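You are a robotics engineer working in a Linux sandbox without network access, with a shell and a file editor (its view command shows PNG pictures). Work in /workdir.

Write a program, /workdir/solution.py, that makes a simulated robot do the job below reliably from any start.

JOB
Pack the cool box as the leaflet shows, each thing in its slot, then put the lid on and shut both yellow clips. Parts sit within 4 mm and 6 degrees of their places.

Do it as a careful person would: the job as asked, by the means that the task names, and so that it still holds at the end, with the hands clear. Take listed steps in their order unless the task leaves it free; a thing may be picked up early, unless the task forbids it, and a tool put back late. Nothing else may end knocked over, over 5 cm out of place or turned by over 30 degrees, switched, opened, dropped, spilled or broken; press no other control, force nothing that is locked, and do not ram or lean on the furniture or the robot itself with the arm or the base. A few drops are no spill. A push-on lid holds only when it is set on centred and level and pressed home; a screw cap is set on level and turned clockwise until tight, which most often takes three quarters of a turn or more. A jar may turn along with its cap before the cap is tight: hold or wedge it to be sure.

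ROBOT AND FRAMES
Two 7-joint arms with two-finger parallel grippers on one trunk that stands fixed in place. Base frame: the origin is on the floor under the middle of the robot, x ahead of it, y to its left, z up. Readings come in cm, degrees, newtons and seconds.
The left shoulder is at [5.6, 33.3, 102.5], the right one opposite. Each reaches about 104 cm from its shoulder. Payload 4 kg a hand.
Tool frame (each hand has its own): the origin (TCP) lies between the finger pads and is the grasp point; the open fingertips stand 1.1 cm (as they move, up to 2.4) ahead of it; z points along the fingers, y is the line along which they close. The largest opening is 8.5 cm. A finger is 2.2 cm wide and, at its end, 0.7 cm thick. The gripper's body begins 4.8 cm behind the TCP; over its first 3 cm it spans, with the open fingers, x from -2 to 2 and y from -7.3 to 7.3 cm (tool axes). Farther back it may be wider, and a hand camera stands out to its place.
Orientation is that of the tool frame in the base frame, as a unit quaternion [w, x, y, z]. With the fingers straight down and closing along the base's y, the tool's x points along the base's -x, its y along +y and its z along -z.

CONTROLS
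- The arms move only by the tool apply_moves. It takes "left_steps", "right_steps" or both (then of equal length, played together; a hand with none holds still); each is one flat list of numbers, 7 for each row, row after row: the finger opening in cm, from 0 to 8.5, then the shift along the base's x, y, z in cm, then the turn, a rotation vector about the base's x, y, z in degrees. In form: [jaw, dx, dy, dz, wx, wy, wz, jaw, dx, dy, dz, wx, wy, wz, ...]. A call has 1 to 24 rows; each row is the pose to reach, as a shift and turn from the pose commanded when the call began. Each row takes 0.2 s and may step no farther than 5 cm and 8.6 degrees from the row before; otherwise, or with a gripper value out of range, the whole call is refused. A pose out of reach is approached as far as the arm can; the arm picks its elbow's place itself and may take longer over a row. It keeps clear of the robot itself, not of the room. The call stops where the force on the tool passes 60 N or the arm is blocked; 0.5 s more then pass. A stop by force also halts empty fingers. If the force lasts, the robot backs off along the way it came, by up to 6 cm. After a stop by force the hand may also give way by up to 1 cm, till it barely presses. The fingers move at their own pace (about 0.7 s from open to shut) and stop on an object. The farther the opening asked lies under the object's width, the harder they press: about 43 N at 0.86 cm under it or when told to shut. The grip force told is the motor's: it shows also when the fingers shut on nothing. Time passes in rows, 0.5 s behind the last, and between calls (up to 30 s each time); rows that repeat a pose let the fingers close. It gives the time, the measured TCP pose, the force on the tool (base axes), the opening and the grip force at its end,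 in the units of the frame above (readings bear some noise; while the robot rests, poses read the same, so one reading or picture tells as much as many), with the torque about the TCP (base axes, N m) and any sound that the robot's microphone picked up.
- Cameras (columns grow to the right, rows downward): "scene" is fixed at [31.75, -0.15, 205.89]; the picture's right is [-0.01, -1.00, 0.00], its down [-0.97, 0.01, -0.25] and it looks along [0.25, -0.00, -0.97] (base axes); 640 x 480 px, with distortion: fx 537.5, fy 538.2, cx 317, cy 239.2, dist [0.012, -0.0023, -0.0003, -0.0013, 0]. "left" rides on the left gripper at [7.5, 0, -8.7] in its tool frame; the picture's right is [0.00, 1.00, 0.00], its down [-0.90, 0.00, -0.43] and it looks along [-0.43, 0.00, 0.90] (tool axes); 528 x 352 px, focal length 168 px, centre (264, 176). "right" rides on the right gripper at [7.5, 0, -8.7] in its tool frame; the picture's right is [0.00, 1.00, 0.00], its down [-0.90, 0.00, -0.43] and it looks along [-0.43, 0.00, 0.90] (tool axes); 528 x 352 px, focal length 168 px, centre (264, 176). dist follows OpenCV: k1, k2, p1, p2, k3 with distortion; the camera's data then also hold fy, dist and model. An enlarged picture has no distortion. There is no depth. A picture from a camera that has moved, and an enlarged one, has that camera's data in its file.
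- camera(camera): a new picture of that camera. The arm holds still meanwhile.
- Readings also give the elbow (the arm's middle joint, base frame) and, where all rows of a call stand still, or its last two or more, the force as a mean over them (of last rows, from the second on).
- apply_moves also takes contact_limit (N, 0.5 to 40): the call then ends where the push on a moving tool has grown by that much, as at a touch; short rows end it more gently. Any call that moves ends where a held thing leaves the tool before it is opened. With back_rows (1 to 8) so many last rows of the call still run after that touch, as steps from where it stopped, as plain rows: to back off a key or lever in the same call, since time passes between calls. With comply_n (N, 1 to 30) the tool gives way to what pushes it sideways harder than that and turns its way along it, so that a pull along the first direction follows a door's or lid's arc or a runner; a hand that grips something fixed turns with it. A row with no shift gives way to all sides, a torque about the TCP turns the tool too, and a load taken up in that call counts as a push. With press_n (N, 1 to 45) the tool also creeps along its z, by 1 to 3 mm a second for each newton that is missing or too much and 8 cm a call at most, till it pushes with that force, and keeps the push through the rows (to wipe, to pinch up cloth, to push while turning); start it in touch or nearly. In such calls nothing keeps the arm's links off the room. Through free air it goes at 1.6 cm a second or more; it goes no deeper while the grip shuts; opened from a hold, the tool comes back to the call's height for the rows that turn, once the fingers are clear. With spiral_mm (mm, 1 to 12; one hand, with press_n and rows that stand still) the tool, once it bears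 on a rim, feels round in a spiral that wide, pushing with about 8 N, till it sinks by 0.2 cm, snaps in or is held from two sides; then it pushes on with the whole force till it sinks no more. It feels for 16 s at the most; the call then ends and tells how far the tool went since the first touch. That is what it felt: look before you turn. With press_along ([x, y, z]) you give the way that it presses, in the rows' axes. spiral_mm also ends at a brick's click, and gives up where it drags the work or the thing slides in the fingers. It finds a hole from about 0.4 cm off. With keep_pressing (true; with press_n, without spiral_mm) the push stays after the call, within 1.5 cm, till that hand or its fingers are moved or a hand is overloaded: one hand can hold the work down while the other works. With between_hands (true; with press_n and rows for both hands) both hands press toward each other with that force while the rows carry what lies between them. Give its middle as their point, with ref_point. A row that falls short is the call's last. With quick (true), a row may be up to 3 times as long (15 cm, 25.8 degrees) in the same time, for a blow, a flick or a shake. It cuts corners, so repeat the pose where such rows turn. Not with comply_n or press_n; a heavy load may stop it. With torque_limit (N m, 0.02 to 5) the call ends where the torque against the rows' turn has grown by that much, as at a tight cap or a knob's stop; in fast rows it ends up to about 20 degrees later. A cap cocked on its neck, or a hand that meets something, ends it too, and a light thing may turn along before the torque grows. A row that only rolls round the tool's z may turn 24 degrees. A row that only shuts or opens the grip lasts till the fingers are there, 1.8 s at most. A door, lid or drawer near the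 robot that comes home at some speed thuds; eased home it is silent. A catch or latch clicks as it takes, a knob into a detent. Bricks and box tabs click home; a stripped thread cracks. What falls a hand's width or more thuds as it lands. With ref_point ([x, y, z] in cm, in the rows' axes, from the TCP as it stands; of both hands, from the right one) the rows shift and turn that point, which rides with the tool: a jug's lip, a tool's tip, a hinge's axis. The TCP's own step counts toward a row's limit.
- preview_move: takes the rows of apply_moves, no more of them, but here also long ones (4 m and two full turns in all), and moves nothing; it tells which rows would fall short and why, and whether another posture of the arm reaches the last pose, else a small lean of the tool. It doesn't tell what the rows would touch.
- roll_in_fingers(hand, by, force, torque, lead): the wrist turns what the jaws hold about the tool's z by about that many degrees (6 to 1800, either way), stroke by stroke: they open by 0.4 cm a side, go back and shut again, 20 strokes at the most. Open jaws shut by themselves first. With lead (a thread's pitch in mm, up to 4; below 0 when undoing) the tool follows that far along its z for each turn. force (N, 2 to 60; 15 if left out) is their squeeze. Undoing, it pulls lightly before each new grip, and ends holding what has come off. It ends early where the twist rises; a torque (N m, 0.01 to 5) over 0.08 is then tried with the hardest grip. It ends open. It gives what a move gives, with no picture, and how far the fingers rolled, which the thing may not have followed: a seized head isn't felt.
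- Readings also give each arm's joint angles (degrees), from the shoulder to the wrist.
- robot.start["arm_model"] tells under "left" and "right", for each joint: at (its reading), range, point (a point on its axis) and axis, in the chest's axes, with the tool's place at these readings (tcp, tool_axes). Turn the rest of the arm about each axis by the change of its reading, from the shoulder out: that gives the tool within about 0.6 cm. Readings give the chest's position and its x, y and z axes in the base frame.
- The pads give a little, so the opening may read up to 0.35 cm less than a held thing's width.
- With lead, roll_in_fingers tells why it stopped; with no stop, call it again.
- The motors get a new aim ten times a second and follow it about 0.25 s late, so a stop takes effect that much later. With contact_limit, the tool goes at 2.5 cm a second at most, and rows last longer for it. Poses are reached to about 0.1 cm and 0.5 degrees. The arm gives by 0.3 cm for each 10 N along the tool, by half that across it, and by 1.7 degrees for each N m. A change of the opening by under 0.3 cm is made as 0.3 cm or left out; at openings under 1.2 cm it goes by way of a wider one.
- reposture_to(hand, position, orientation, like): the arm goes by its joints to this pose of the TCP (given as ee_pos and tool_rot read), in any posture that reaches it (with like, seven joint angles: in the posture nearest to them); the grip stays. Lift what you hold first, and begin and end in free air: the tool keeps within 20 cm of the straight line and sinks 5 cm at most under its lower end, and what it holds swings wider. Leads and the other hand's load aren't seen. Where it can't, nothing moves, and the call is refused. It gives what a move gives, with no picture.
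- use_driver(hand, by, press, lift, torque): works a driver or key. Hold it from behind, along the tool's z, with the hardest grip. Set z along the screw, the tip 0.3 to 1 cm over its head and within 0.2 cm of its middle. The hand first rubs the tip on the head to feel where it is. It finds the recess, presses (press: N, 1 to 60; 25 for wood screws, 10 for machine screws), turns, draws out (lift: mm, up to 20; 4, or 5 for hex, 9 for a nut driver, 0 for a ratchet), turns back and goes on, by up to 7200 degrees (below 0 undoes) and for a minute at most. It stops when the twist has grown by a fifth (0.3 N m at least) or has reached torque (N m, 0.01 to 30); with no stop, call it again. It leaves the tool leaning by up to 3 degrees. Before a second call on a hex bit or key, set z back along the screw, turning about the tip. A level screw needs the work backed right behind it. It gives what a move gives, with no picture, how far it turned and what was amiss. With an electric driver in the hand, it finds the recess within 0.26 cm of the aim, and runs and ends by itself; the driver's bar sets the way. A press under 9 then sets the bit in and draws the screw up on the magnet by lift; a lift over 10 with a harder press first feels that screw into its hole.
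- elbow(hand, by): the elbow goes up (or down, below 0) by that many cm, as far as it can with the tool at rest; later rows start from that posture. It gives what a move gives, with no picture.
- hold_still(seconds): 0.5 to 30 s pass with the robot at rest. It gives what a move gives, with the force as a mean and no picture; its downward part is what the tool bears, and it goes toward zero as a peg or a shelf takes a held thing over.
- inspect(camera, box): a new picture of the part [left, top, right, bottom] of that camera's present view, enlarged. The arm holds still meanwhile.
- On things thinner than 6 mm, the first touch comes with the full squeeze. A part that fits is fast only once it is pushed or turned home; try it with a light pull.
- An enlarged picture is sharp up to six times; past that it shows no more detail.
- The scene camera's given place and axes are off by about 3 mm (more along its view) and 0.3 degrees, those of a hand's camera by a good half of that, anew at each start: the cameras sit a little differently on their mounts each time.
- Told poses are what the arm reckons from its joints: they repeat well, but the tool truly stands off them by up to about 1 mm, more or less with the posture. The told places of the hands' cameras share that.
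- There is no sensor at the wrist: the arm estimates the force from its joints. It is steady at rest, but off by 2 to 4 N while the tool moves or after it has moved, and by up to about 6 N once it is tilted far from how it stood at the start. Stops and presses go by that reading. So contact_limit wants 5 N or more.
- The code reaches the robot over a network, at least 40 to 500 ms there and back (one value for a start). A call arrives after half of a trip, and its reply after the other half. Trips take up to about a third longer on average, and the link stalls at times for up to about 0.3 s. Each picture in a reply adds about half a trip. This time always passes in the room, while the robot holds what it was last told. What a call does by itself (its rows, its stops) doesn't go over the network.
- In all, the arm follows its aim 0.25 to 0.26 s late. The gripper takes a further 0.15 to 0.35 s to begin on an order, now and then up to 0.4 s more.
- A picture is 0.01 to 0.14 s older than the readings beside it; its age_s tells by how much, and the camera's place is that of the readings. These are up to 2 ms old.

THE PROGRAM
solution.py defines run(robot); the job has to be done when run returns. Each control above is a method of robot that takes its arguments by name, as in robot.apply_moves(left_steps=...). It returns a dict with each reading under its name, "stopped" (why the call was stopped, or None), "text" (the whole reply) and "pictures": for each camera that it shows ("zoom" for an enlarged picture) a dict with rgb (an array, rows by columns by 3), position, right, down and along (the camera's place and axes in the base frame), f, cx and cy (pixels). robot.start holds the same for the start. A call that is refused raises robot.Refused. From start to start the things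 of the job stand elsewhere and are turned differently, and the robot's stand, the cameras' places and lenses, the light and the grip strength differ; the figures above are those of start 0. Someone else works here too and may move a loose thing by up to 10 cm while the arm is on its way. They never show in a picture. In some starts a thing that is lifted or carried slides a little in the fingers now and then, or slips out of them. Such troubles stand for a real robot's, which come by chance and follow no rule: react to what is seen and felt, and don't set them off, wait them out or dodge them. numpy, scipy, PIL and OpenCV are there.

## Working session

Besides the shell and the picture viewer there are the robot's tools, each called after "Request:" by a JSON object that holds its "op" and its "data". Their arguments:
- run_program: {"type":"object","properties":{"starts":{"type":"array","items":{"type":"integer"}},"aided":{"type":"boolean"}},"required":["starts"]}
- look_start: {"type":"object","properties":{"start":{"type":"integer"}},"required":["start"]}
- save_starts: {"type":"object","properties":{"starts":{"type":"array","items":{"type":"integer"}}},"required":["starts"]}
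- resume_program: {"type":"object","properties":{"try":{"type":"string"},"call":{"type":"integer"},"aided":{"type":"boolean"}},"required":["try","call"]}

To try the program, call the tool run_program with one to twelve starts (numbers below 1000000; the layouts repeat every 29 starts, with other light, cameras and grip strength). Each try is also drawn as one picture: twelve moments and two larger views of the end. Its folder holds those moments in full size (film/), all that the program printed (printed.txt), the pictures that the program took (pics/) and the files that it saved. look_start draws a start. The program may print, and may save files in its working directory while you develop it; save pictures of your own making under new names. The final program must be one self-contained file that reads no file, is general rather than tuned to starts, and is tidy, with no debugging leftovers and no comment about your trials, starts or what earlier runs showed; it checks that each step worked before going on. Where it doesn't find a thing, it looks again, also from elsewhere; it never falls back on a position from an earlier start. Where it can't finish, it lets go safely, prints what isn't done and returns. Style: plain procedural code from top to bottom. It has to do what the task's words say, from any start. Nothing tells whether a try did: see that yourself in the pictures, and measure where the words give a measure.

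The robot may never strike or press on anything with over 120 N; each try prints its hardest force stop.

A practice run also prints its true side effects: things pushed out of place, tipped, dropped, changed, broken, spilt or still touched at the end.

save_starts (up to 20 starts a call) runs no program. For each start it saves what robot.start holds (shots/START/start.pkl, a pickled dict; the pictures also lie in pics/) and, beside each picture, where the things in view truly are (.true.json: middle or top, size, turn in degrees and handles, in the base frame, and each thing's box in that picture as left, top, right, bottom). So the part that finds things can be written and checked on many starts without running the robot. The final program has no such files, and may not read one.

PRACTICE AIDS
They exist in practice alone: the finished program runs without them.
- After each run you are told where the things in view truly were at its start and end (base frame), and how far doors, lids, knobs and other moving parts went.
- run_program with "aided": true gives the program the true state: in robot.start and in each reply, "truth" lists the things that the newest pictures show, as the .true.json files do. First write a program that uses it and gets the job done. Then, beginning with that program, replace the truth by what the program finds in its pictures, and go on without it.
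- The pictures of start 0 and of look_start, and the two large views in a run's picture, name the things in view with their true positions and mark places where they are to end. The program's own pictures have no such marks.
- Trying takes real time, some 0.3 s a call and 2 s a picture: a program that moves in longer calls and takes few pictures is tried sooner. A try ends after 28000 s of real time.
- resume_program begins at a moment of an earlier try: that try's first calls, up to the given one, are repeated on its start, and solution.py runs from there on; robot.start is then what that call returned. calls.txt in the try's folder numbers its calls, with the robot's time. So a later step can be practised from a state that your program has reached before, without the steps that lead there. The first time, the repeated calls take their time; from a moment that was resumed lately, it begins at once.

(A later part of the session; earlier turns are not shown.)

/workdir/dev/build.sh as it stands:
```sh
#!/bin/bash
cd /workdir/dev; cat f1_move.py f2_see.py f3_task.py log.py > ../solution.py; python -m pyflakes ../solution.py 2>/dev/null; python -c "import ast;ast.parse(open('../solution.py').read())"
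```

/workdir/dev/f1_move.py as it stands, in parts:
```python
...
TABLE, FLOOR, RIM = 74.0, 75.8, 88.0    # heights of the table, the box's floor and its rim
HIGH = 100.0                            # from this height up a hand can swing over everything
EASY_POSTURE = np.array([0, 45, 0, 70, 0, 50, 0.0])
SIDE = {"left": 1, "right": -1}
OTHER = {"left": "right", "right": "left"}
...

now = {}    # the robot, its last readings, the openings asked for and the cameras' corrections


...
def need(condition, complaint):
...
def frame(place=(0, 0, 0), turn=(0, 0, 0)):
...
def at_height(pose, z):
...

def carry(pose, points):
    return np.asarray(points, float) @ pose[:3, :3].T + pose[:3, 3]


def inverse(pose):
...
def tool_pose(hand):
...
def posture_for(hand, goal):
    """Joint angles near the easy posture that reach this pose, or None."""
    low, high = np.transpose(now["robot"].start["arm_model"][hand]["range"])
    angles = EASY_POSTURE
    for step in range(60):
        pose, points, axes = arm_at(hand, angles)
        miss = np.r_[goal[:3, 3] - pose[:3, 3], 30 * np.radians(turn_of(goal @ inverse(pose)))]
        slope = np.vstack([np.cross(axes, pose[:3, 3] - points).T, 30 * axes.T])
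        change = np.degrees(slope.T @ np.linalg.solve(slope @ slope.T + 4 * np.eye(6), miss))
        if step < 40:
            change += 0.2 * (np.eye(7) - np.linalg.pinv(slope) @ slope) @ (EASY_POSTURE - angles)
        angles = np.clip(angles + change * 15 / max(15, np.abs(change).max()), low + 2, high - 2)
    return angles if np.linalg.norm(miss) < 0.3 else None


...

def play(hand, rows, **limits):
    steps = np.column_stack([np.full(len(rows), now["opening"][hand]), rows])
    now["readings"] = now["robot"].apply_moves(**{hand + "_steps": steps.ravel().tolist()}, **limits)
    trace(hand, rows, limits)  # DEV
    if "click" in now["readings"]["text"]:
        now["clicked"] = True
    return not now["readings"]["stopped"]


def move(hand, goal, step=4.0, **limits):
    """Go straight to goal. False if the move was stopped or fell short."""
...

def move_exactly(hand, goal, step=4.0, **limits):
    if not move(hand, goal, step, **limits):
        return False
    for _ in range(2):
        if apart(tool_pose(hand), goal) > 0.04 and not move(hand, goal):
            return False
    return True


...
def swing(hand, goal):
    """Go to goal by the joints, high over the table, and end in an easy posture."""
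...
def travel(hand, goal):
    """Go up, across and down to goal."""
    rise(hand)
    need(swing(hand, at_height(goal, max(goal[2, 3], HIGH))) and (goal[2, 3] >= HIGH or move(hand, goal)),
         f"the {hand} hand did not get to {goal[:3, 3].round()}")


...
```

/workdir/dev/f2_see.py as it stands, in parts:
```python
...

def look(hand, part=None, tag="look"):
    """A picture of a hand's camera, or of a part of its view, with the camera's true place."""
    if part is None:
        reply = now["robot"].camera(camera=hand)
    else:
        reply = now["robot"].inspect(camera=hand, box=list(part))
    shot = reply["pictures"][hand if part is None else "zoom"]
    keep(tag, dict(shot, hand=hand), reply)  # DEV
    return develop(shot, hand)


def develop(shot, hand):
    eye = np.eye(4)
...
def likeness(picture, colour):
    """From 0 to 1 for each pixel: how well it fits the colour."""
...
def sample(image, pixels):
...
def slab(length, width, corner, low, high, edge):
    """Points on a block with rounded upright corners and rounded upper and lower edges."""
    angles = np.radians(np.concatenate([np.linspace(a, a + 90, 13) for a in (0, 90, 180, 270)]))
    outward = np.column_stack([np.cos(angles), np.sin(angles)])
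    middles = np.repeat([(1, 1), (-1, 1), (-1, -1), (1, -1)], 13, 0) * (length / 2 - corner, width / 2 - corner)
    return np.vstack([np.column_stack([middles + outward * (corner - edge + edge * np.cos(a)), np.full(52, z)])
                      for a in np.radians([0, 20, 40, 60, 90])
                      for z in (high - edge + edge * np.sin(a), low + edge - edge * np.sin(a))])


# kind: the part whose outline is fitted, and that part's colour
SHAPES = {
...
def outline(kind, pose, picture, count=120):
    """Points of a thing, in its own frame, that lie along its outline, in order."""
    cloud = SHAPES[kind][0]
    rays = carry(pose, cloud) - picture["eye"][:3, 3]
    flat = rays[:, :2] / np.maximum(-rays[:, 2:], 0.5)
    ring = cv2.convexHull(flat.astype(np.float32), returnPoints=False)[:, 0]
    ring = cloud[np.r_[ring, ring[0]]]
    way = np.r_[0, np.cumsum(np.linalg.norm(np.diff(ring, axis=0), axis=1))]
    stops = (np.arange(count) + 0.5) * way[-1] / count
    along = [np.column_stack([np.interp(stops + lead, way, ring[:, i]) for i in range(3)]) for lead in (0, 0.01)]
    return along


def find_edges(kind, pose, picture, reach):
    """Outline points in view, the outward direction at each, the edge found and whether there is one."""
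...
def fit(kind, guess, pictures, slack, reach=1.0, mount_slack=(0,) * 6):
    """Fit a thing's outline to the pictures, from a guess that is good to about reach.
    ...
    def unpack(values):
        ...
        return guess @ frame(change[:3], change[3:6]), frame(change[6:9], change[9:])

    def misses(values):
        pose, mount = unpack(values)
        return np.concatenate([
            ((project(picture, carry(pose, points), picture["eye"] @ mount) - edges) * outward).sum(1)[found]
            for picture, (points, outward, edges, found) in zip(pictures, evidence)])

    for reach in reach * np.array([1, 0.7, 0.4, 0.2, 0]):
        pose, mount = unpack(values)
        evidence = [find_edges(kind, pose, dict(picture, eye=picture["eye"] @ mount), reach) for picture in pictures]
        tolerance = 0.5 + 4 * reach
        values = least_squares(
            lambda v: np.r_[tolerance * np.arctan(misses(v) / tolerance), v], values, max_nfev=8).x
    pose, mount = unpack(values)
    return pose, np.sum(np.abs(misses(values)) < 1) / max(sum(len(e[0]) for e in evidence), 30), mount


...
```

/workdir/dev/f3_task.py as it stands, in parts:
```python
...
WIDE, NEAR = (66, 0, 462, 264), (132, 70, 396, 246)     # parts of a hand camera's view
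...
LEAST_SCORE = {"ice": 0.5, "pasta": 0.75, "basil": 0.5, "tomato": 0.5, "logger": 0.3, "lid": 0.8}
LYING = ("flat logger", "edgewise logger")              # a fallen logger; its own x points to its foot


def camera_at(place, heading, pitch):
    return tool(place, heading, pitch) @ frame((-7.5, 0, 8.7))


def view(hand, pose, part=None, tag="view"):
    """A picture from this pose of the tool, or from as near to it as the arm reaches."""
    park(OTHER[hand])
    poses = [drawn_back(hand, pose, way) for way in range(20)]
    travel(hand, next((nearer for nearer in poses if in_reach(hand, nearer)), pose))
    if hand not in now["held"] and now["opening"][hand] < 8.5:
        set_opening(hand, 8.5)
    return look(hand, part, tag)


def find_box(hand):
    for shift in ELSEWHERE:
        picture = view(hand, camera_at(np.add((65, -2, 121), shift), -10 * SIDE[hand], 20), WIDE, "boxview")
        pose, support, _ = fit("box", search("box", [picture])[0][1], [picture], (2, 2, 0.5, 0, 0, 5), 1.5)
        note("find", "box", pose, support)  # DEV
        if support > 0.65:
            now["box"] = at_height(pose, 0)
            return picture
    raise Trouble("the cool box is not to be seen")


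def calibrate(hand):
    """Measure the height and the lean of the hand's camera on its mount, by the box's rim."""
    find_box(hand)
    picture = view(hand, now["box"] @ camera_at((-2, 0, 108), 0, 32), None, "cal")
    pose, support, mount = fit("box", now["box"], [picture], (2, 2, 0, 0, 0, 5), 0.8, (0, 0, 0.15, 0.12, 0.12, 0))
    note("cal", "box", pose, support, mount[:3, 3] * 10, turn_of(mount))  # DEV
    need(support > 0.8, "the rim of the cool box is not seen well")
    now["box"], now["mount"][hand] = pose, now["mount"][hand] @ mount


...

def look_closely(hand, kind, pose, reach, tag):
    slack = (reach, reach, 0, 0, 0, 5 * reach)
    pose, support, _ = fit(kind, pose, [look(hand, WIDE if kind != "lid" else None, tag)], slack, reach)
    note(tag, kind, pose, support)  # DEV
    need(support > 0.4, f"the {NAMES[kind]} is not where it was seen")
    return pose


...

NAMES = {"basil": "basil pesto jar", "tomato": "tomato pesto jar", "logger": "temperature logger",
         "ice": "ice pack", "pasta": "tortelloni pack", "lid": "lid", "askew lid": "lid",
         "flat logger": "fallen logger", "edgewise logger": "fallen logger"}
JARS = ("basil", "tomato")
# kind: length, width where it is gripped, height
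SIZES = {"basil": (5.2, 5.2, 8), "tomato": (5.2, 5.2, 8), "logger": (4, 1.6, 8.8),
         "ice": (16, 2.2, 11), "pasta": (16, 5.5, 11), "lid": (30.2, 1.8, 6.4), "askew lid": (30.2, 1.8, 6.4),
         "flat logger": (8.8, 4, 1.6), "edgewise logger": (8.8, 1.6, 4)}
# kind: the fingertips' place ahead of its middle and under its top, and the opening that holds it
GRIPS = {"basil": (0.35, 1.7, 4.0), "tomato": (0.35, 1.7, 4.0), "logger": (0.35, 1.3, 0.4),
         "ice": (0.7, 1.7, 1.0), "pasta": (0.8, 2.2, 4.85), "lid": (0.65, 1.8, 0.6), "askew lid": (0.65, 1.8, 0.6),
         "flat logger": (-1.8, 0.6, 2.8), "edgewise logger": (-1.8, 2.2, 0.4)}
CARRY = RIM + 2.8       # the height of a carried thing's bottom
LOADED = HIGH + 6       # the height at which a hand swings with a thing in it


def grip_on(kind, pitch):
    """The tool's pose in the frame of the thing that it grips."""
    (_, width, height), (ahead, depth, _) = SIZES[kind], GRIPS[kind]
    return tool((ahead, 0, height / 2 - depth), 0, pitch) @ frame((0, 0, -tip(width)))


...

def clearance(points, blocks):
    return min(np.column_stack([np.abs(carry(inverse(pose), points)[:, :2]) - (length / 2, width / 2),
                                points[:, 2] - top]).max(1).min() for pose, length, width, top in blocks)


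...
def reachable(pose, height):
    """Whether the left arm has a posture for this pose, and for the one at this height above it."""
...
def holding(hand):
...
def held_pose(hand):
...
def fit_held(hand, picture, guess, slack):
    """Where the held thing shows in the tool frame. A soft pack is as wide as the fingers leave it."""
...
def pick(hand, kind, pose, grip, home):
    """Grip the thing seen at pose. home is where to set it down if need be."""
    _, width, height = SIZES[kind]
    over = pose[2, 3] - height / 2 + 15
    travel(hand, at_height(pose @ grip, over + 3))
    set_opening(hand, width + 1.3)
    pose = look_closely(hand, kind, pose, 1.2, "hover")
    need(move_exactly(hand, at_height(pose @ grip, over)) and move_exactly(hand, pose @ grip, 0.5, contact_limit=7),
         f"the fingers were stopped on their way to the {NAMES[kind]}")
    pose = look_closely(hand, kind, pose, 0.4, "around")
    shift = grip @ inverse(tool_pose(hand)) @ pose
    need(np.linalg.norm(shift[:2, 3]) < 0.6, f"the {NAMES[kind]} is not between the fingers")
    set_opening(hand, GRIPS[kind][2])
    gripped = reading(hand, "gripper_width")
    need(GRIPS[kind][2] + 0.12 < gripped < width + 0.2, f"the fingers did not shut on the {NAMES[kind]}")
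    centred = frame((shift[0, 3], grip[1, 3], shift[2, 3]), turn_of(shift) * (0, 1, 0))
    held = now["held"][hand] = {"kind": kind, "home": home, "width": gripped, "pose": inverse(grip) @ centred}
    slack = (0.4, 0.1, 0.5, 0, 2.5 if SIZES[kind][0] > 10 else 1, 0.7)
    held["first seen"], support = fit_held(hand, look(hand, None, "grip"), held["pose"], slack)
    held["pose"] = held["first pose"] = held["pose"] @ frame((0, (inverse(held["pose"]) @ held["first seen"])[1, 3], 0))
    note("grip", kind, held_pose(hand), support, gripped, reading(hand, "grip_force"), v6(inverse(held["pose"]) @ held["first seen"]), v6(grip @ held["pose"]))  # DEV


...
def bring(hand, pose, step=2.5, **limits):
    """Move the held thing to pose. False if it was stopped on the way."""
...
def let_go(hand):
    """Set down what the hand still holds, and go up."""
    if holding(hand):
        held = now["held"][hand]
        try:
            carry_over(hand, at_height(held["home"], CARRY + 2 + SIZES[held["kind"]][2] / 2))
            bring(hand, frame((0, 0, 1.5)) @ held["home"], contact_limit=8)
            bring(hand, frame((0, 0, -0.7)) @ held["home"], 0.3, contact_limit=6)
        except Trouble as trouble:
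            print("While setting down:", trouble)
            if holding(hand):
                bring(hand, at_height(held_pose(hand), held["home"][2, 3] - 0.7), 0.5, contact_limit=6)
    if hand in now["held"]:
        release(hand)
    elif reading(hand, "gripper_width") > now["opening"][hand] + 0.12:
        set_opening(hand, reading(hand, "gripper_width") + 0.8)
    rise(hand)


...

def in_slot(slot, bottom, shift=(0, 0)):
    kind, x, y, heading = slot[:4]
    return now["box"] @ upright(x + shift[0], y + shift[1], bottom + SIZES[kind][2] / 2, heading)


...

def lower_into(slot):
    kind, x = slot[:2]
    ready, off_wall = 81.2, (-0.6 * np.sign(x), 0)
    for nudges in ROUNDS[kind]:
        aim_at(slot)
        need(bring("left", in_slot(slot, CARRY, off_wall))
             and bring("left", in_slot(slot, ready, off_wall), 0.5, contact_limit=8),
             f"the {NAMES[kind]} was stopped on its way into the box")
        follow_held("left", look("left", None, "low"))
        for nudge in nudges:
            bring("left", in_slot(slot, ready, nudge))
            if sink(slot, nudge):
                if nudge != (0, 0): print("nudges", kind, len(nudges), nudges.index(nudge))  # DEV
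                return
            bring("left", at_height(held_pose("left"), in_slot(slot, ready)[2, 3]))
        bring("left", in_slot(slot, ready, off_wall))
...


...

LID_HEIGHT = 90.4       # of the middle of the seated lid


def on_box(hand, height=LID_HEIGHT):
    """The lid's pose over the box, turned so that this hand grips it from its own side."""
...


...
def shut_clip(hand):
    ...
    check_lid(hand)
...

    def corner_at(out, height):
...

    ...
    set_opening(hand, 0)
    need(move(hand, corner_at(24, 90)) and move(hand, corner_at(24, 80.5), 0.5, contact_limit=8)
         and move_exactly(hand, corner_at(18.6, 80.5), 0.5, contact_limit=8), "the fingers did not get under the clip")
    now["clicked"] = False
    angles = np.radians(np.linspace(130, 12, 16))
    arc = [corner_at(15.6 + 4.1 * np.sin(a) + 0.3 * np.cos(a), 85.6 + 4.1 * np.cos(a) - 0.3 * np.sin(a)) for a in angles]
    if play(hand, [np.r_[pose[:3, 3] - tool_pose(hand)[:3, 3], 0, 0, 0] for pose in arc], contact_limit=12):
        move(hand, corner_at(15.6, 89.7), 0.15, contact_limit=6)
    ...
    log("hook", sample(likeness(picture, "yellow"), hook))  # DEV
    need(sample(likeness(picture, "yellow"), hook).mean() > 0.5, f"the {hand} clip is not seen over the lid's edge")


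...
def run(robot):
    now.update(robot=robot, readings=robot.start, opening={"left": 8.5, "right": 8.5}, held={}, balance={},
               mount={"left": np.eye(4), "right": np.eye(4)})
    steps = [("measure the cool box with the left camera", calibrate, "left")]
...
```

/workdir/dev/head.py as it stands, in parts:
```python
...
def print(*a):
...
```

```bash
cd /workdir/dev; python - <<'E'
import re
s=''.join(open(f).read() for f in ('f1_move.py','f2_see.py','f3_task.py'))
s='\n'.join(l for l in s.split('\n') if not l.rstrip().endswith('# DEV'))
s=s.replace('def look(hand, part=None, tag="look"):','def look(hand, part=None):')
s=s.replace('def view(hand, pose, part=None, tag="view"):','def view(hand, pose, part=None):')
s=s.replace('return look(hand, part, tag)','return look(hand, part)')
s=s.replace('def look_closely(hand, kind, pose, reach, tag):','def look_closely(hand, kind, pose, reach):')
s=s.replace('WIDE if kind != "lid" else None, tag)','None if kind == "lid" else WIDE)')
s=re.sub(r', None, "(cal|grip|entry|low|seated|lidon|boxview|lidover)"\)',')',s)
s=re.sub(r', WIDE, "(boxview|survey)"\)',', WIDE)',s)
s=re.sub(r', (1\.2|0\.4), "(hover|around)"\)',r', \1)',s)
open('final.py','w').write(s)
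E
grep -n 'tag\b\|DEV\|log(\|note(\|keep(\|trace(' final.py; awk 'length>110{print FILENAME":"NR": "length}' final.py | wc -l; awk 'length>116{print NR": "length": "$0}' final.py; wc -l final.py
```

```text
19
416: 117:         evidence = [find_edges(kind, pose, dict(picture, eye=picture["eye"] @ mount), reach) for picture in pictures]
626: 119:     """The wanted thing that the left hand gets at best: kind, pose, the grip's cost, the grip and the other things."""
665: 121:     places = (place for _, place in sorted(options, key=lambda option: option[0]) if reachable(place @ grips[0], LOADED))
704: 120:     held["pose"] = held["first pose"] = held["pose"] @ frame((0, (inverse(held["pose"]) @ held["first seen"])[1, 3], 0))
792: 119:         return [(cost + 0.01 * (45 - pitch), frame(turn=(0, 0, end)) @ grip_on(kind, pitch) @ frame(turn=(0, 0, roll)))
958: 119:     need(bring("right", frame((0, 0, 2)) @ held_pose("right"), 1.0) and bring("right", away @ held_pose("right"), 1.0),
1027: 119:          and move_exactly(hand, corner_at(18.6, 80.5), 0.5, contact_limit=8), "the fingers did not get under the clip")
1030: 121:     arc = [corner_at(15.6 + 4.1 * np.sin(a) + 0.3 * np.cos(a), 85.6 + 4.1 * np.cos(a) - 0.3 * np.sin(a)) for a in angles]
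1067 final.py
```

```bash
cd /workdir/dev; python - <<'E'
s=open('final.py').read()
def rep(a,b):
    global s
    assert s.count(a)==1,(s.count(a),a)
    s=s.replace(a,b)
def cut(a,b):
    global s
    i=s.index(a); j=s.index(b,i); t=s[i:j]; s=s[:i]+s[j:]; return t

# tables of the things go to the top
cut('NAMES = {"basil"','CARRY = RIM')
cut('CARRY = RIM','\n\ndef grip_on')
cut('LYING = ("flat logger"','\n\ndef camera_at')
rep('''EASY_POSTURE = np.array([0, 45, 0, 70, 0, 50, 0.0])
SIDE''','''LOADED = HIGH + 6                       # the same with a thing in the hand
CARRY = RIM + 2.8                       # the height of a carried thing's bottom
LID_HEIGHT = 90.4                       # of the middle of the seated lid
EASY_POSTURE = np.array([0, 45, 0, 70, 0, 50, 0.0])
SIDE''')
cut('LID_HEIGHT = 90.4       # of','def on_box')
rep('''now = {}    # the robot, its last readings, the openings asked for and the cameras' corrections
''','''JARS = ("basil", "tomato")
LYING = ("flat logger", "edgewise logger")      # a fallen logger; its own x points to its foot
NAMES = {"basil": "basil pesto jar", "tomato": "tomato pesto jar", "ice": "ice pack",
         "pasta": "tortelloni pack", "logger": "temperature logger", "flat logger": "fallen logger",
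         "edgewise logger": "fallen logger", "lid": "lid", "askew lid": "lid"}
# kind: length, width where it is gripped, height
SIZES = {"basil": (5.2, 5.2, 8), "tomato": (5.2, 5.2, 8), "ice": (16, 2.2, 11),
         "pasta": (16, 5.5, 11), "logger": (4, 1.6, 8.8), "flat logger": (8.8, 4, 1.6),
         "edgewise logger": (8.8, 1.6, 4), "lid": (30.2, 1.8, 6.4), "askew lid": (30.2, 1.8, 6.4)}
# kind: the fingertips' place ahead of its middle and under its top, and the opening that holds it
GRIPS = {"basil": (0.35, 1.7, 4.0), "tomato": (0.35, 1.7, 4.0), "ice": (0.7, 1.7, 1.0),
         "pasta": (0.8, 2.2, 4.85), "logger": (0.35, 1.3, 0.4), "flat logger": (-1.8, 0.6, 2.8),
         "edgewise logger": (-1.8, 2.2, 0.4), "lid": (0.65, 1.8, 0.6), "askew lid": (0.65, 1.8, 0.6)}

# What the program knows at present: the robot and its last readings, the openings asked for,
# what the hands hold, the box's pose and the cameras' corrections.
now = {}
''')
rep('''def carry(pose, points):
''','''def carry(pose, points):
    """Points given in the frame of this pose, in the frame that the pose is given in."""
''')
rep('''def play(hand, rows, **limits):
''','''def play(hand, rows, **limits):
    """Run these rows at the present opening. False if they were stopped."""
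''')
rep('''def move_exactly(hand, goal, step=4.0, **limits):
''','''def move_exactly(hand, goal, step=4.0, **limits):
    """Go straight to goal, and take up what is left of the way."""
''')
rep('''        angles = np.clip(angles + change * 15 / max(15, np.abs(change).max()), low + 2, high - 2)''','''        angles = np.clip(angles + change * 15 / max(15, np.abs(change).max()), low + 2, high - 2)''')
rep('''    need(swing(hand, at_height(goal, max(goal[2, 3], HIGH))) and (goal[2, 3] >= HIGH or move(hand, goal)),
         f"the {hand} hand did not get to {goal[:3, 3].round()}")''','''    across = swing(hand, at_height(goal, max(goal[2, 3], HIGH)))
    need(across and (goal[2, 3] >= HIGH or move(hand, goal)),
         f"the {hand} hand did not get to {goal[:3, 3].round()}")''')
rep('''    """A picture of a hand's camera, or of a part of its view, with the camera's true place."""
    if part is None:
        reply = now["robot"].camera(camera=hand)
    else:
        reply = now["robot"].inspect(camera=hand, box=list(part))
    shot = reply["pictures"][hand if part is None else "zoom"]
    return develop(shot, hand)


def develop(shot, hand):
''','''    """A picture of a hand's camera, or of a part of its view."""
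    if part is None:
        return develop(now["robot"].camera(camera=hand)["pictures"][hand], hand)
    return develop(now["robot"].inspect(camera=hand, box=list(part))["pictures"]["zoom"], hand)


def develop(shot, hand):
    """The shot with balanced colours, the camera's corrected pose and a mask of what the hand leaves open."""
''')
rep('''    middles = np.repeat([(1, 1), (-1, 1), (-1, -1), (1, -1)], 13, 0) * (length / 2 - corner, width / 2 - corner)
    return np.vstack([np.column_stack([middles + outward * (corner - edge + edge * np.cos(a)), np.full(52, z)])
                      for a in np.radians([0, 20, 40, 60, 90])
                      for z in (high - edge + edge * np.sin(a), low + edge - edge * np.sin(a))])''','''    quadrants = np.repeat([(1, 1), (-1, 1), (-1, -1), (1, -1)], 13, 0)
    middles = quadrants * (length / 2 - corner, width / 2 - corner)
    rings = [(middles + outward * (corner - edge + edge * np.cos(a)), np.full(len(middles), z))
             for a in np.radians([0, 20, 40, 60, 90])
             for z in (high - edge + edge * np.sin(a), low + edge - edge * np.sin(a))]
    return np.vstack([np.column_stack(ring) for ring in rings])''')
rep('''# kind: the part whose outline is fitted, and that part's colour''','''# kind: the part whose outline is fitted, and that part's colour. A lid that lies askew on the
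# white rim is told by its handle.''')
rep('''    """Points of a thing, in its own frame, that lie along its outline, in order."""''','''    """Points along a thing's outline, in its own frame, and for each a point a little farther along."""''')
rep('''    along = [np.column_stack([np.interp(stops + lead, way, ring[:, i]) for i in range(3)]) for lead in (0, 0.01)]
    return along''','''    return [np.column_stack([np.interp(stops + lead, way, axis) for axis in ring.T]) for lead in (0, 0.01)]''')
rep('''    for reach in reach * np.array([1, 0.7, 0.4, 0.2, 0]):
        pose, mount = unpack(values)
        evidence = [find_edges(kind, pose, dict(picture, eye=picture["eye"] @ mount), reach) for picture in pictures]
        tolerance = 0.5 + 4 * reach
''','''    for span in reach * np.array([1, 0.7, 0.4, 0.2, 0]):
        pose, mount = unpack(values)
        evidence = [find_edges(kind, pose, dict(picture, eye=picture["eye"] @ mount), span)
                    for picture in pictures]
        tolerance = 0.5 + 4 * span
''')
rep('''    pose, support, mount = fit("box", now["box"], [picture], (2, 2, 0, 0, 0, 5), 0.8, (0, 0, 0.15, 0.12, 0.12, 0))''','''    pose, support, mount = fit("box", now["box"], [picture], (2, 2, 0, 0, 0, 5), 0.8,
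                               mount_slack=(0, 0, 0.15, 0.12, 0.12, 0))''')
rep('''def camera_at(place, heading, pitch):
''','''def camera_at(place, heading, pitch):
    """The tool pose that puts the hand's camera at this place."""
''')
rep('''def find_box(hand):
''','''def find_box(hand):
    """Look for the open box afresh. Gives the picture that shows it."""
''')
rep('''def look_closely(hand, kind, pose, reach):
''','''def look_closely(hand, kind, pose, reach):
    """Measure anew the place of a thing that is within reach of pose."""
''')
rep('''def clearance(points, blocks):
''','''def clearance(points, blocks):
    """How far the points stay from the blocks."""
''')
rep('''    """The wanted thing that the left hand gets at best: kind, pose, the grip's cost, the grip and the other things."""''','''    """The wanted thing that the left hand gets at best: kind, pose, cost, grip and the other things."""''')
rep('''    places = (place for _, place in sorted(options, key=lambda option: option[0]) if reachable(place @ grips[0], LOADED))
    return next(places, None)''','''    for _, place in sorted(options, key=lambda option: option[0]):
        if reachable(place @ grips[0], LOADED):
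            return place
    return None''')
rep('''    need(move_exactly(hand, at_height(pose @ grip, over)) and move_exactly(hand, pose @ grip, 0.5, contact_limit=7),''','''    need(move_exactly(hand, at_height(pose @ grip, over))
         and move_exactly(hand, pose @ grip, 0.5, contact_limit=7),''')
rep('''    held["first seen"], support = fit_held(hand, look(hand), held["pose"], slack)
    held["pose"] = held["first pose"] = held["pose"] @ frame((0, (inverse(held["pose"]) @ held["first seen"])[1, 3], 0))''','''    held["first seen"] = fit_held(hand, look(hand), held["pose"], slack)[0]
    aside = (inverse(held["pose"]) @ held["first seen"])[1, 3]
    held["pose"] = held["first pose"] = held["pose"] @ frame((0, aside, 0))''')
rep('''            if holding(hand):
                bring(hand, at_height(held_pose(hand), held["home"][2, 3] - 0.7), 0.5, contact_limit=6)''','''            if holding(hand):
                down = frame((0, 0, held["home"][2, 3] - 0.7 - held_pose(hand)[2, 3]))
                move(hand, down @ tool_pose(hand), 0.5, contact_limit=6)''')
rep('''        return [(cost + 0.01 * (45 - pitch), frame(turn=(0, 0, end)) @ grip_on(kind, pitch) @ frame(turn=(0, 0, roll)))
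                for cost, end in ((1.2, 0), (3, 180)) for pitch, roll in ((45, 0), (35, 0), (25, 0), (20, 180))]''','''        return [(cost + 0.01 * (45 - pitch),
                 frame(turn=(0, 0, end)) @ grip_on(kind, pitch) @ frame(turn=(0, 0, roll)))
                for cost, end in ((1.2, 0), (3, 180))
                for pitch, roll in ((45, 0), (35, 0), (25, 0), (20, 180))]''')
rep('''def in_slot(slot, bottom, shift=(0, 0)):
''','''def in_slot(slot, bottom, shift=(0, 0)):
    """A thing's pose over its slot, with its bottom at this height."""
''')
rep('''def lower_into(slot):
''','''def lower_into(slot):
    """Bring the held thing into the box and down into its slot."""
''')
rep('''    need(bring("right", frame((0, 0, 2)) @ held_pose("right"), 1.0) and bring("right", away @ held_pose("right"), 1.0),
         "the lid could not be lifted")''','''    need(bring("right", frame((0, 0, 2)) @ held_pose("right"), 1.0)
         and bring("right", away @ held_pose("right"), 1.0), "the lid could not be lifted")''')
rep('''    need(move(hand, corner_at(24, 90)) and move(hand, corner_at(24, 80.5), 0.5, contact_limit=8)
         and move_exactly(hand, corner_at(18.6, 80.5), 0.5, contact_limit=8), "the fingers did not get under the clip")''','''    need(move(hand, corner_at(24, 90)) and move(hand, corner_at(24, 80.5), 0.5, contact_limit=8)
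         and move_exactly(hand, corner_at(18.6, 80.5), 0.5, contact_limit=8),
         "the fingers did not get under the clip")''')
rep('''    angles = np.radians(np.linspace(130, 12, 16))
    arc = [corner_at(15.6 + 4.1 * np.sin(a) + 0.3 * np.cos(a), 85.6 + 4.1 * np.cos(a) - 0.3 * np.sin(a)) for a in angles]
    if play(hand, [np.r_[pose[:3, 3] - tool_pose(hand)[:3, 3], 0, 0, 0] for pose in arc], contact_limit=12):''','''    arc = [corner_at(15.6 + 4.1 * np.sin(a) + 0.3 * np.cos(a), 85.6 + 4.1 * np.cos(a) - 0.3 * np.sin(a))
           for a in np.radians(np.linspace(130, 12, 16))]
    if play(hand, [np.r_[pose[:3, 3] - tool_pose(hand)[:3, 3], 0, 0, 0] for pose in arc], contact_limit=12):''')
rep('''    need(sample(likeness(picture, "yellow"), hook).mean() > 0.5, f"the {hand} clip is not seen over the lid's edge")''','''    need(sample(likeness(picture, "yellow"), hook).mean() > 0.5,
         f"the {hand} clip is not seen over the lid's edge")''')
rep('''        except Trouble as trouble:
            print("Trouble:", trouble)''','''        except (Trouble, now["robot"].Refused) as trouble:
            print("Trouble:", trouble)''')
open('final.py','w').write(s)
E
awk 'length>110{print NR": "length": "$0}' final.py; python -c "import ast;ast.parse(open('final.py').read())"; sed -n 1,60p final.py; grep -n -B3 -A3 '^# ---' final.py | sed -n 1,200p | cut -c1-100 | grep -c .
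```

```text
904: 112:         shunned = list(carry(freed[1] @ freed[3], [(0, 0, 0), (0, 0, -12)])) if freed else [wanted[0][1][:3, 3]]
1083: 113:     steps += [("measure the cool box with the right camera", calibrate, "right"), ("put the lid on", put_lid_on),
1089: 111:     print("Not done: " + ", ".join(step[0] for step in steps) if steps else "The cool box is packed and shut.")
"""Pack the cool box as its leaflet shows, put the lid on and shut both clips.

Lengths are in cm, angles in degrees, poses are 4 x 4 matrices in the base frame.
A thing's own x runs along its length, its y across it and its z up. The box's own x points
to its row of jars and its origin lies on the floor of the room, under its middle.
"""
import cv2
import numpy as np
from scipy.ndimage import map_coordinates
from scipy.optimize import least_squares
from scipy.spatial.transform import Rotation

TABLE, FLOOR, RIM = 74.0, 75.8, 88.0    # heights of the table, the box's floor and its rim
HIGH = 100.0                            # from this height up a hand can swing over everything
LOADED = HIGH + 6                       # the same with a thing in the hand
CARRY = RIM + 2.8                       # the height of a carried thing's bottom
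LID_HEIGHT = 90.4                       # of the middle of the seated lid
EASY_POSTURE = np.array([0, 45, 0, 70, 0, 50, 0.0])
SIDE = {"left": 1, "right": -1}
OTHER = {"left": "right", "right": "left"}
PARKED = {"left": (38, 52, 112), "right": (40, -45, 112)}

JARS = ("basil", "tomato")
LYING = ("flat logger", "edgewise logger")      # a fallen logger; its own x points to its foot
NAMES = {"basil": "basil pesto jar", "tomato": "tomato pesto jar", "ice": "ice pack",
         "pasta": "tortelloni pack", "logger": "temperature logger", "flat logger": "fallen logger",
         "edgewise logger": "fallen logger", "lid": "lid", "askew lid": "lid"}
# kind: length, width where it is gripped, height
SIZES = {"basil": (5.2, 5.2, 8), "tomato": (5.2, 5.2, 8), "ice": (16, 2.2, 11),
         "pasta": (16, 5.5, 11), "logger": (4, 1.6, 8.8), "flat logger": (8.8, 4, 1.6),
         "edgewise logger": (8.8, 1.6, 4), "lid": (30.2, 1.8, 6.4), "askew lid": (30.2, 1.8, 6.4)}
# kind: the fingertips' place ahead of its middle and under its top, and the opening that holds it
GRIPS = {"basil": (0.35, 1.7, 4.0), "tomato": (0.35, 1.7, 4.0), "ice": (0.7, 1.7, 1.0),
         "pasta": (0.8, 2.2, 4.85), "logger": (0.35, 1.3, 0.4), "flat logger": (-1.8, 0.6, 2.8),
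         "edgewise logger": (-1.8, 2.2, 0.4), "lid": (0.65, 1.8, 0.6), "askew lid": (0.65, 1.8, 0.6)}

# What the program knows at present: the robot and its last readings, the openings asked for,
# what the hands hold, the box's pose and the cameras' corrections.
now = {}


class Trouble(Exception):
    """A step did not work."""


def need(condition, complaint):
    if not condition:
        raise Trouble(complaint)


# ---------------------------------------------------------------- poses

def frame(place=(0, 0, 0), turn=(0, 0, 0)):
    pose = np.eye(4)
    pose[:3, :3] = Rotation.from_rotvec(turn, degrees=True).as_matrix()
    pose[:3, 3] = place
    return pose


def upright(x, y, z, heading=0.0):
79
```

```bash
cd /workdir/dev; python - <<'E'
s=open('final.py').read()
def rep(a,b):
    global s
    assert s.count(a)==1,(s.count(a),a)
    s=s.replace(a,b)
rep('''        shunned = list(carry(freed[1] @ freed[3], [(0, 0, 0), (0, 0, -12)])) if freed else [wanted[0][1][:3, 3]]
''','''        shunned = [wanted[0][1][:3, 3]]
        if freed:
            _, pose, _, grip, _ = freed
            shunned = list(carry(pose @ grip, [(0, 0, 0), (0, 0, -12)]))
''')
rep('''    steps += [("measure the cool box with the right camera", calibrate, "right"), ("put the lid on", put_lid_on),
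              ("shut the right clip", shut_clip, "right"), ("shut the left clip", shut_clip, "left")]''','''    steps += [("measure the cool box with the right camera", calibrate, "right"),
              ("put the lid on", put_lid_on),
              ("shut the right clip", shut_clip, "right"),
              ("shut the left clip", shut_clip, "left")]''')
rep('''    print("Not done: " + ", ".join(step[0] for step in steps) if steps else "The cool box is packed and shut.")''','''    if steps:
        print("Not done:", ", ".join(step[0] for step in steps))
    else:
        print("The cool box is packed and shut.")''')
rep('''    now.update(robot=robot, readings=robot.start, opening={"left": 8.5, "right": 8.5}, held={}, balance={},
               mount={"left": np.eye(4), "right": np.eye(4)})''','''    now.clear()
    now.update(robot=robot, readings=robot.start, opening={"left": 8.5, "right": 8.5}, held={}, balance={},
               mount={"left": np.eye(4), "right": np.eye(4)})''')
open('final.py','w').write(s.rstrip('\n')+'\n')
E
sed -n '255,300p;500,620p' final.py
```

```text
         f"the {hand} hand did not get to {goal[:3, 3].round()}")


def park(hand):
    goal = tool(PARKED[hand], 0, 20)
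    if apart(tool_pose(hand), goal) > 2:
        travel(hand, goal)


# ---------------------------------------------------------------- pictures

# name: the hues, the saturations and the least brightness that count as this colour
COLOURS = {
    "cyan": ((175, 203), (0.22, 1.1), 0.14),
    "blue": ((207, 240), (0.35, 1.1), 0.12),
    "green": ((58, 125), (0.12, 1.1), 0.14),
    "red": ((-20, 11), (0.22, 1.1), 0.18),
    "orange": ((11, 21.5), (0.55, 1.1), 0.25),
    "brown": ((14, 24.5), (0.45, 0.8), 0.18),
    "yellow": ((38, 56), (0.45, 1.1), 0.22),
    "white": ((-60, 360), (-0.1, 0.2), 0.42),
}


def ramp(values, low, high):
    return np.clip((values - low) / (high - low), 0, 1)


def look(hand, part=None):
    """A picture of a hand's camera, or of a part of its view."""
    if part is None:
        return develop(now["robot"].camera(camera=hand)["pictures"][hand], hand)
    return develop(now["robot"].inspect(camera=hand, box=list(part))["pictures"]["zoom"], hand)


def develop(shot, hand):
    """The shot with balanced colours, the camera's corrected pose and a mask of what the hand leaves open."""
    eye = np.eye(4)
    eye[:3] = np.transpose([shot["right"], shot["down"], shot["along"], shot["position"]])
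    rgb = shot["rgb"].astype(np.float32) / 255
    if hand not in now["balance"]:
        top = rgb.max(2)
        pale = (rgb.min(2) > 0.7 * top) & (top < 0.98)
        white = np.median(rgb[pale & (top >= np.percentile(top[pale], 80))], axis=0)
        now["balance"][hand] = white.mean() / white
    rgb *= now["balance"][hand]
        score = sum(weight * cv2.filter2D(maps[colour], -1, stencil(heading, *patch, period == 0))
                    for colour, weight, *patch in patches)
        headings[score > best] = heading
        best = np.maximum(best, score)
    cells = np.stack(np.meshgrid(MAP_X, MAP_Y, 0, indexing="ij"), -1)[:, :, 0]
    if kind != "box" and not lift:
        best[np.all(np.abs(carry(inverse(now["box"]), cells)) < (14, 16, 1), axis=2)] = -1
    found = []
    for _ in range(count):
        i, j = np.unravel_index(best.argmax(), best.shape)
        pose = upright(MAP_X[i], MAP_Y[j], middle + lift, headings[i, j])
        found.append((best[i, j], pose))
        best[np.all(np.abs(carry(inverse(pose), cells)) < (patches[0][3] + 1, 4, 100), axis=2)] = -1
    return found


# ---------------------------------------------------------------- looking round

WIDE, NEAR = (66, 0, 462, 264), (132, 70, 396, 246)     # parts of a hand camera's view
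ELSEWHERE = [(0, 0, 0), (-6, 7, 4), (5, -7, 2)]         # shifts of the places to look from
LEAST_SCORE = {"ice": 0.5, "pasta": 0.75, "basil": 0.5, "tomato": 0.5, "logger": 0.3, "lid": 0.8}


def camera_at(place, heading, pitch):
    """The tool pose that puts the hand's camera at this place."""
    return tool(place, heading, pitch) @ frame((-7.5, 0, 8.7))


def view(hand, pose, part=None):
    """A picture from this pose of the tool, or from as near to it as the arm reaches."""
    park(OTHER[hand])
    poses = [drawn_back(hand, pose, way) for way in range(20)]
    travel(hand, next((nearer for nearer in poses if in_reach(hand, nearer)), pose))
    if hand not in now["held"] and now["opening"][hand] < 8.5:
        set_opening(hand, 8.5)
    return look(hand, part)


def find_box(hand):
    """Look for the open box afresh. Gives the picture that shows it."""
    for shift in ELSEWHERE:
        picture = view(hand, camera_at(np.add((65, -2, 121), shift), -10 * SIDE[hand], 20), WIDE)
        pose, support, _ = fit("box", search("box", [picture])[0][1], [picture], (2, 2, 0.5, 0, 0, 5), 1.5)
        if support > 0.65:
            now["box"] = at_height(pose, 0)
            return picture
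    raise Trouble("the cool box is not to be seen")


def calibrate(hand):
    """Measure the height and the lean of the hand's camera on its mount, by the box's rim."""
    find_box(hand)
    picture = view(hand, now["box"] @ camera_at((-2, 0, 108), 0, 32))
    pose, support, mount = fit("box", now["box"], [picture], (2, 2, 0, 0, 0, 5), 0.8,
                               mount_slack=(0, 0, 0.15, 0.12, 0.12, 0))
    need(support > 0.8, "the rim of the cool box is not seen well")
    now["box"], now["mount"][hand] = pose, now["mount"][hand] @ mount


def follow_box(picture):
    """Measure the box's place anew. False if it is no longer about where it was."""
    pose, support, _ = fit("box", now["box"], [picture], (1, 1, 0, 0, 0, 3), 0.8)
    if support > 0.65:
        now["box"] = pose
    return support > 0.65


def recognise(kind, pictures, count):
    """Up to count things of this kind on the table, as (kind, pose). The logger may have fallen over."""
    finds = []
    for posture in (kind, *LYING) if kind == "logger" else (kind,):
        for score, pose in search(posture, pictures, count):
            pose, support, _ = fit(posture, pose, pictures, (1, 1, 0, 0, 0, 5))
            if score > LEAST_SCORE[kind]:
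                finds.append((score + support, posture, pose))
    finds = [find[1:] for find in sorted(finds, key=lambda find: -find[0])[:count]]
    if kind == "logger" and finds:
        posture, pose = finds[0]
        if posture == kind:
            now["logger stood"] = pose
        elif (inverse(pose) @ now.get("logger stood", pose))[0, 3] < 0:
            return [(posture, pose @ frame(turn=(0, 0, 180)))]
    return finds


def survey(hand, kinds, places):
    """The things of the first of these kinds, of which there has to be one, and those of the others."""
    for shift in ELSEWHERE:
        pictures = [view(hand, camera_at(np.add(place, shift), 0, 22), WIDE) for place in places]
        wanted, *others = [recognise(kind, pictures, kinds.count(kind)) for kind in dict.fromkeys(kinds)]
        if wanted:
            return wanted, sum(others, [])
    raise Trouble(f"no {NAMES[kinds[0]]} is seen on the table")


def look_closely(hand, kind, pose, reach):
    """Measure anew the place of a thing that is within reach of pose."""
    slack = (reach, reach, 0, 0, 0, 5 * reach)
    pose, support, _ = fit(kind, pose, [look(hand, None if kind == "lid" else WIDE)], slack, reach)
    need(support > 0.4, f"the {NAMES[kind]} is not where it was seen")
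    return pose


# ---------------------------------------------------------------- gripping and carrying



def grip_on(kind, pitch):
    """The tool's pose in the frame of the thing that it grips."""
    (_, width, height), (ahead, depth, _) = SIZES[kind], GRIPS[kind]
    return tool((ahead, 0, height / 2 - depth), 0, pitch) @ frame((0, 0, -tip(width)))


def blocks_of(things):
    """The things, the box and its open clips as upright blocks: pose, length, width, height of the top."""
    return ([(pose, *SIZES[kind][:2], TABLE + SIZES[kind][2]) for kind, pose in things]
            + [(now["box"], *block) for block in [(26.4, 30.2, RIM), (7, 35, 86.2), (6, 41.4, 84.9)]])


def clearance(points, blocks):
    """How far the points stay from the blocks."""
```

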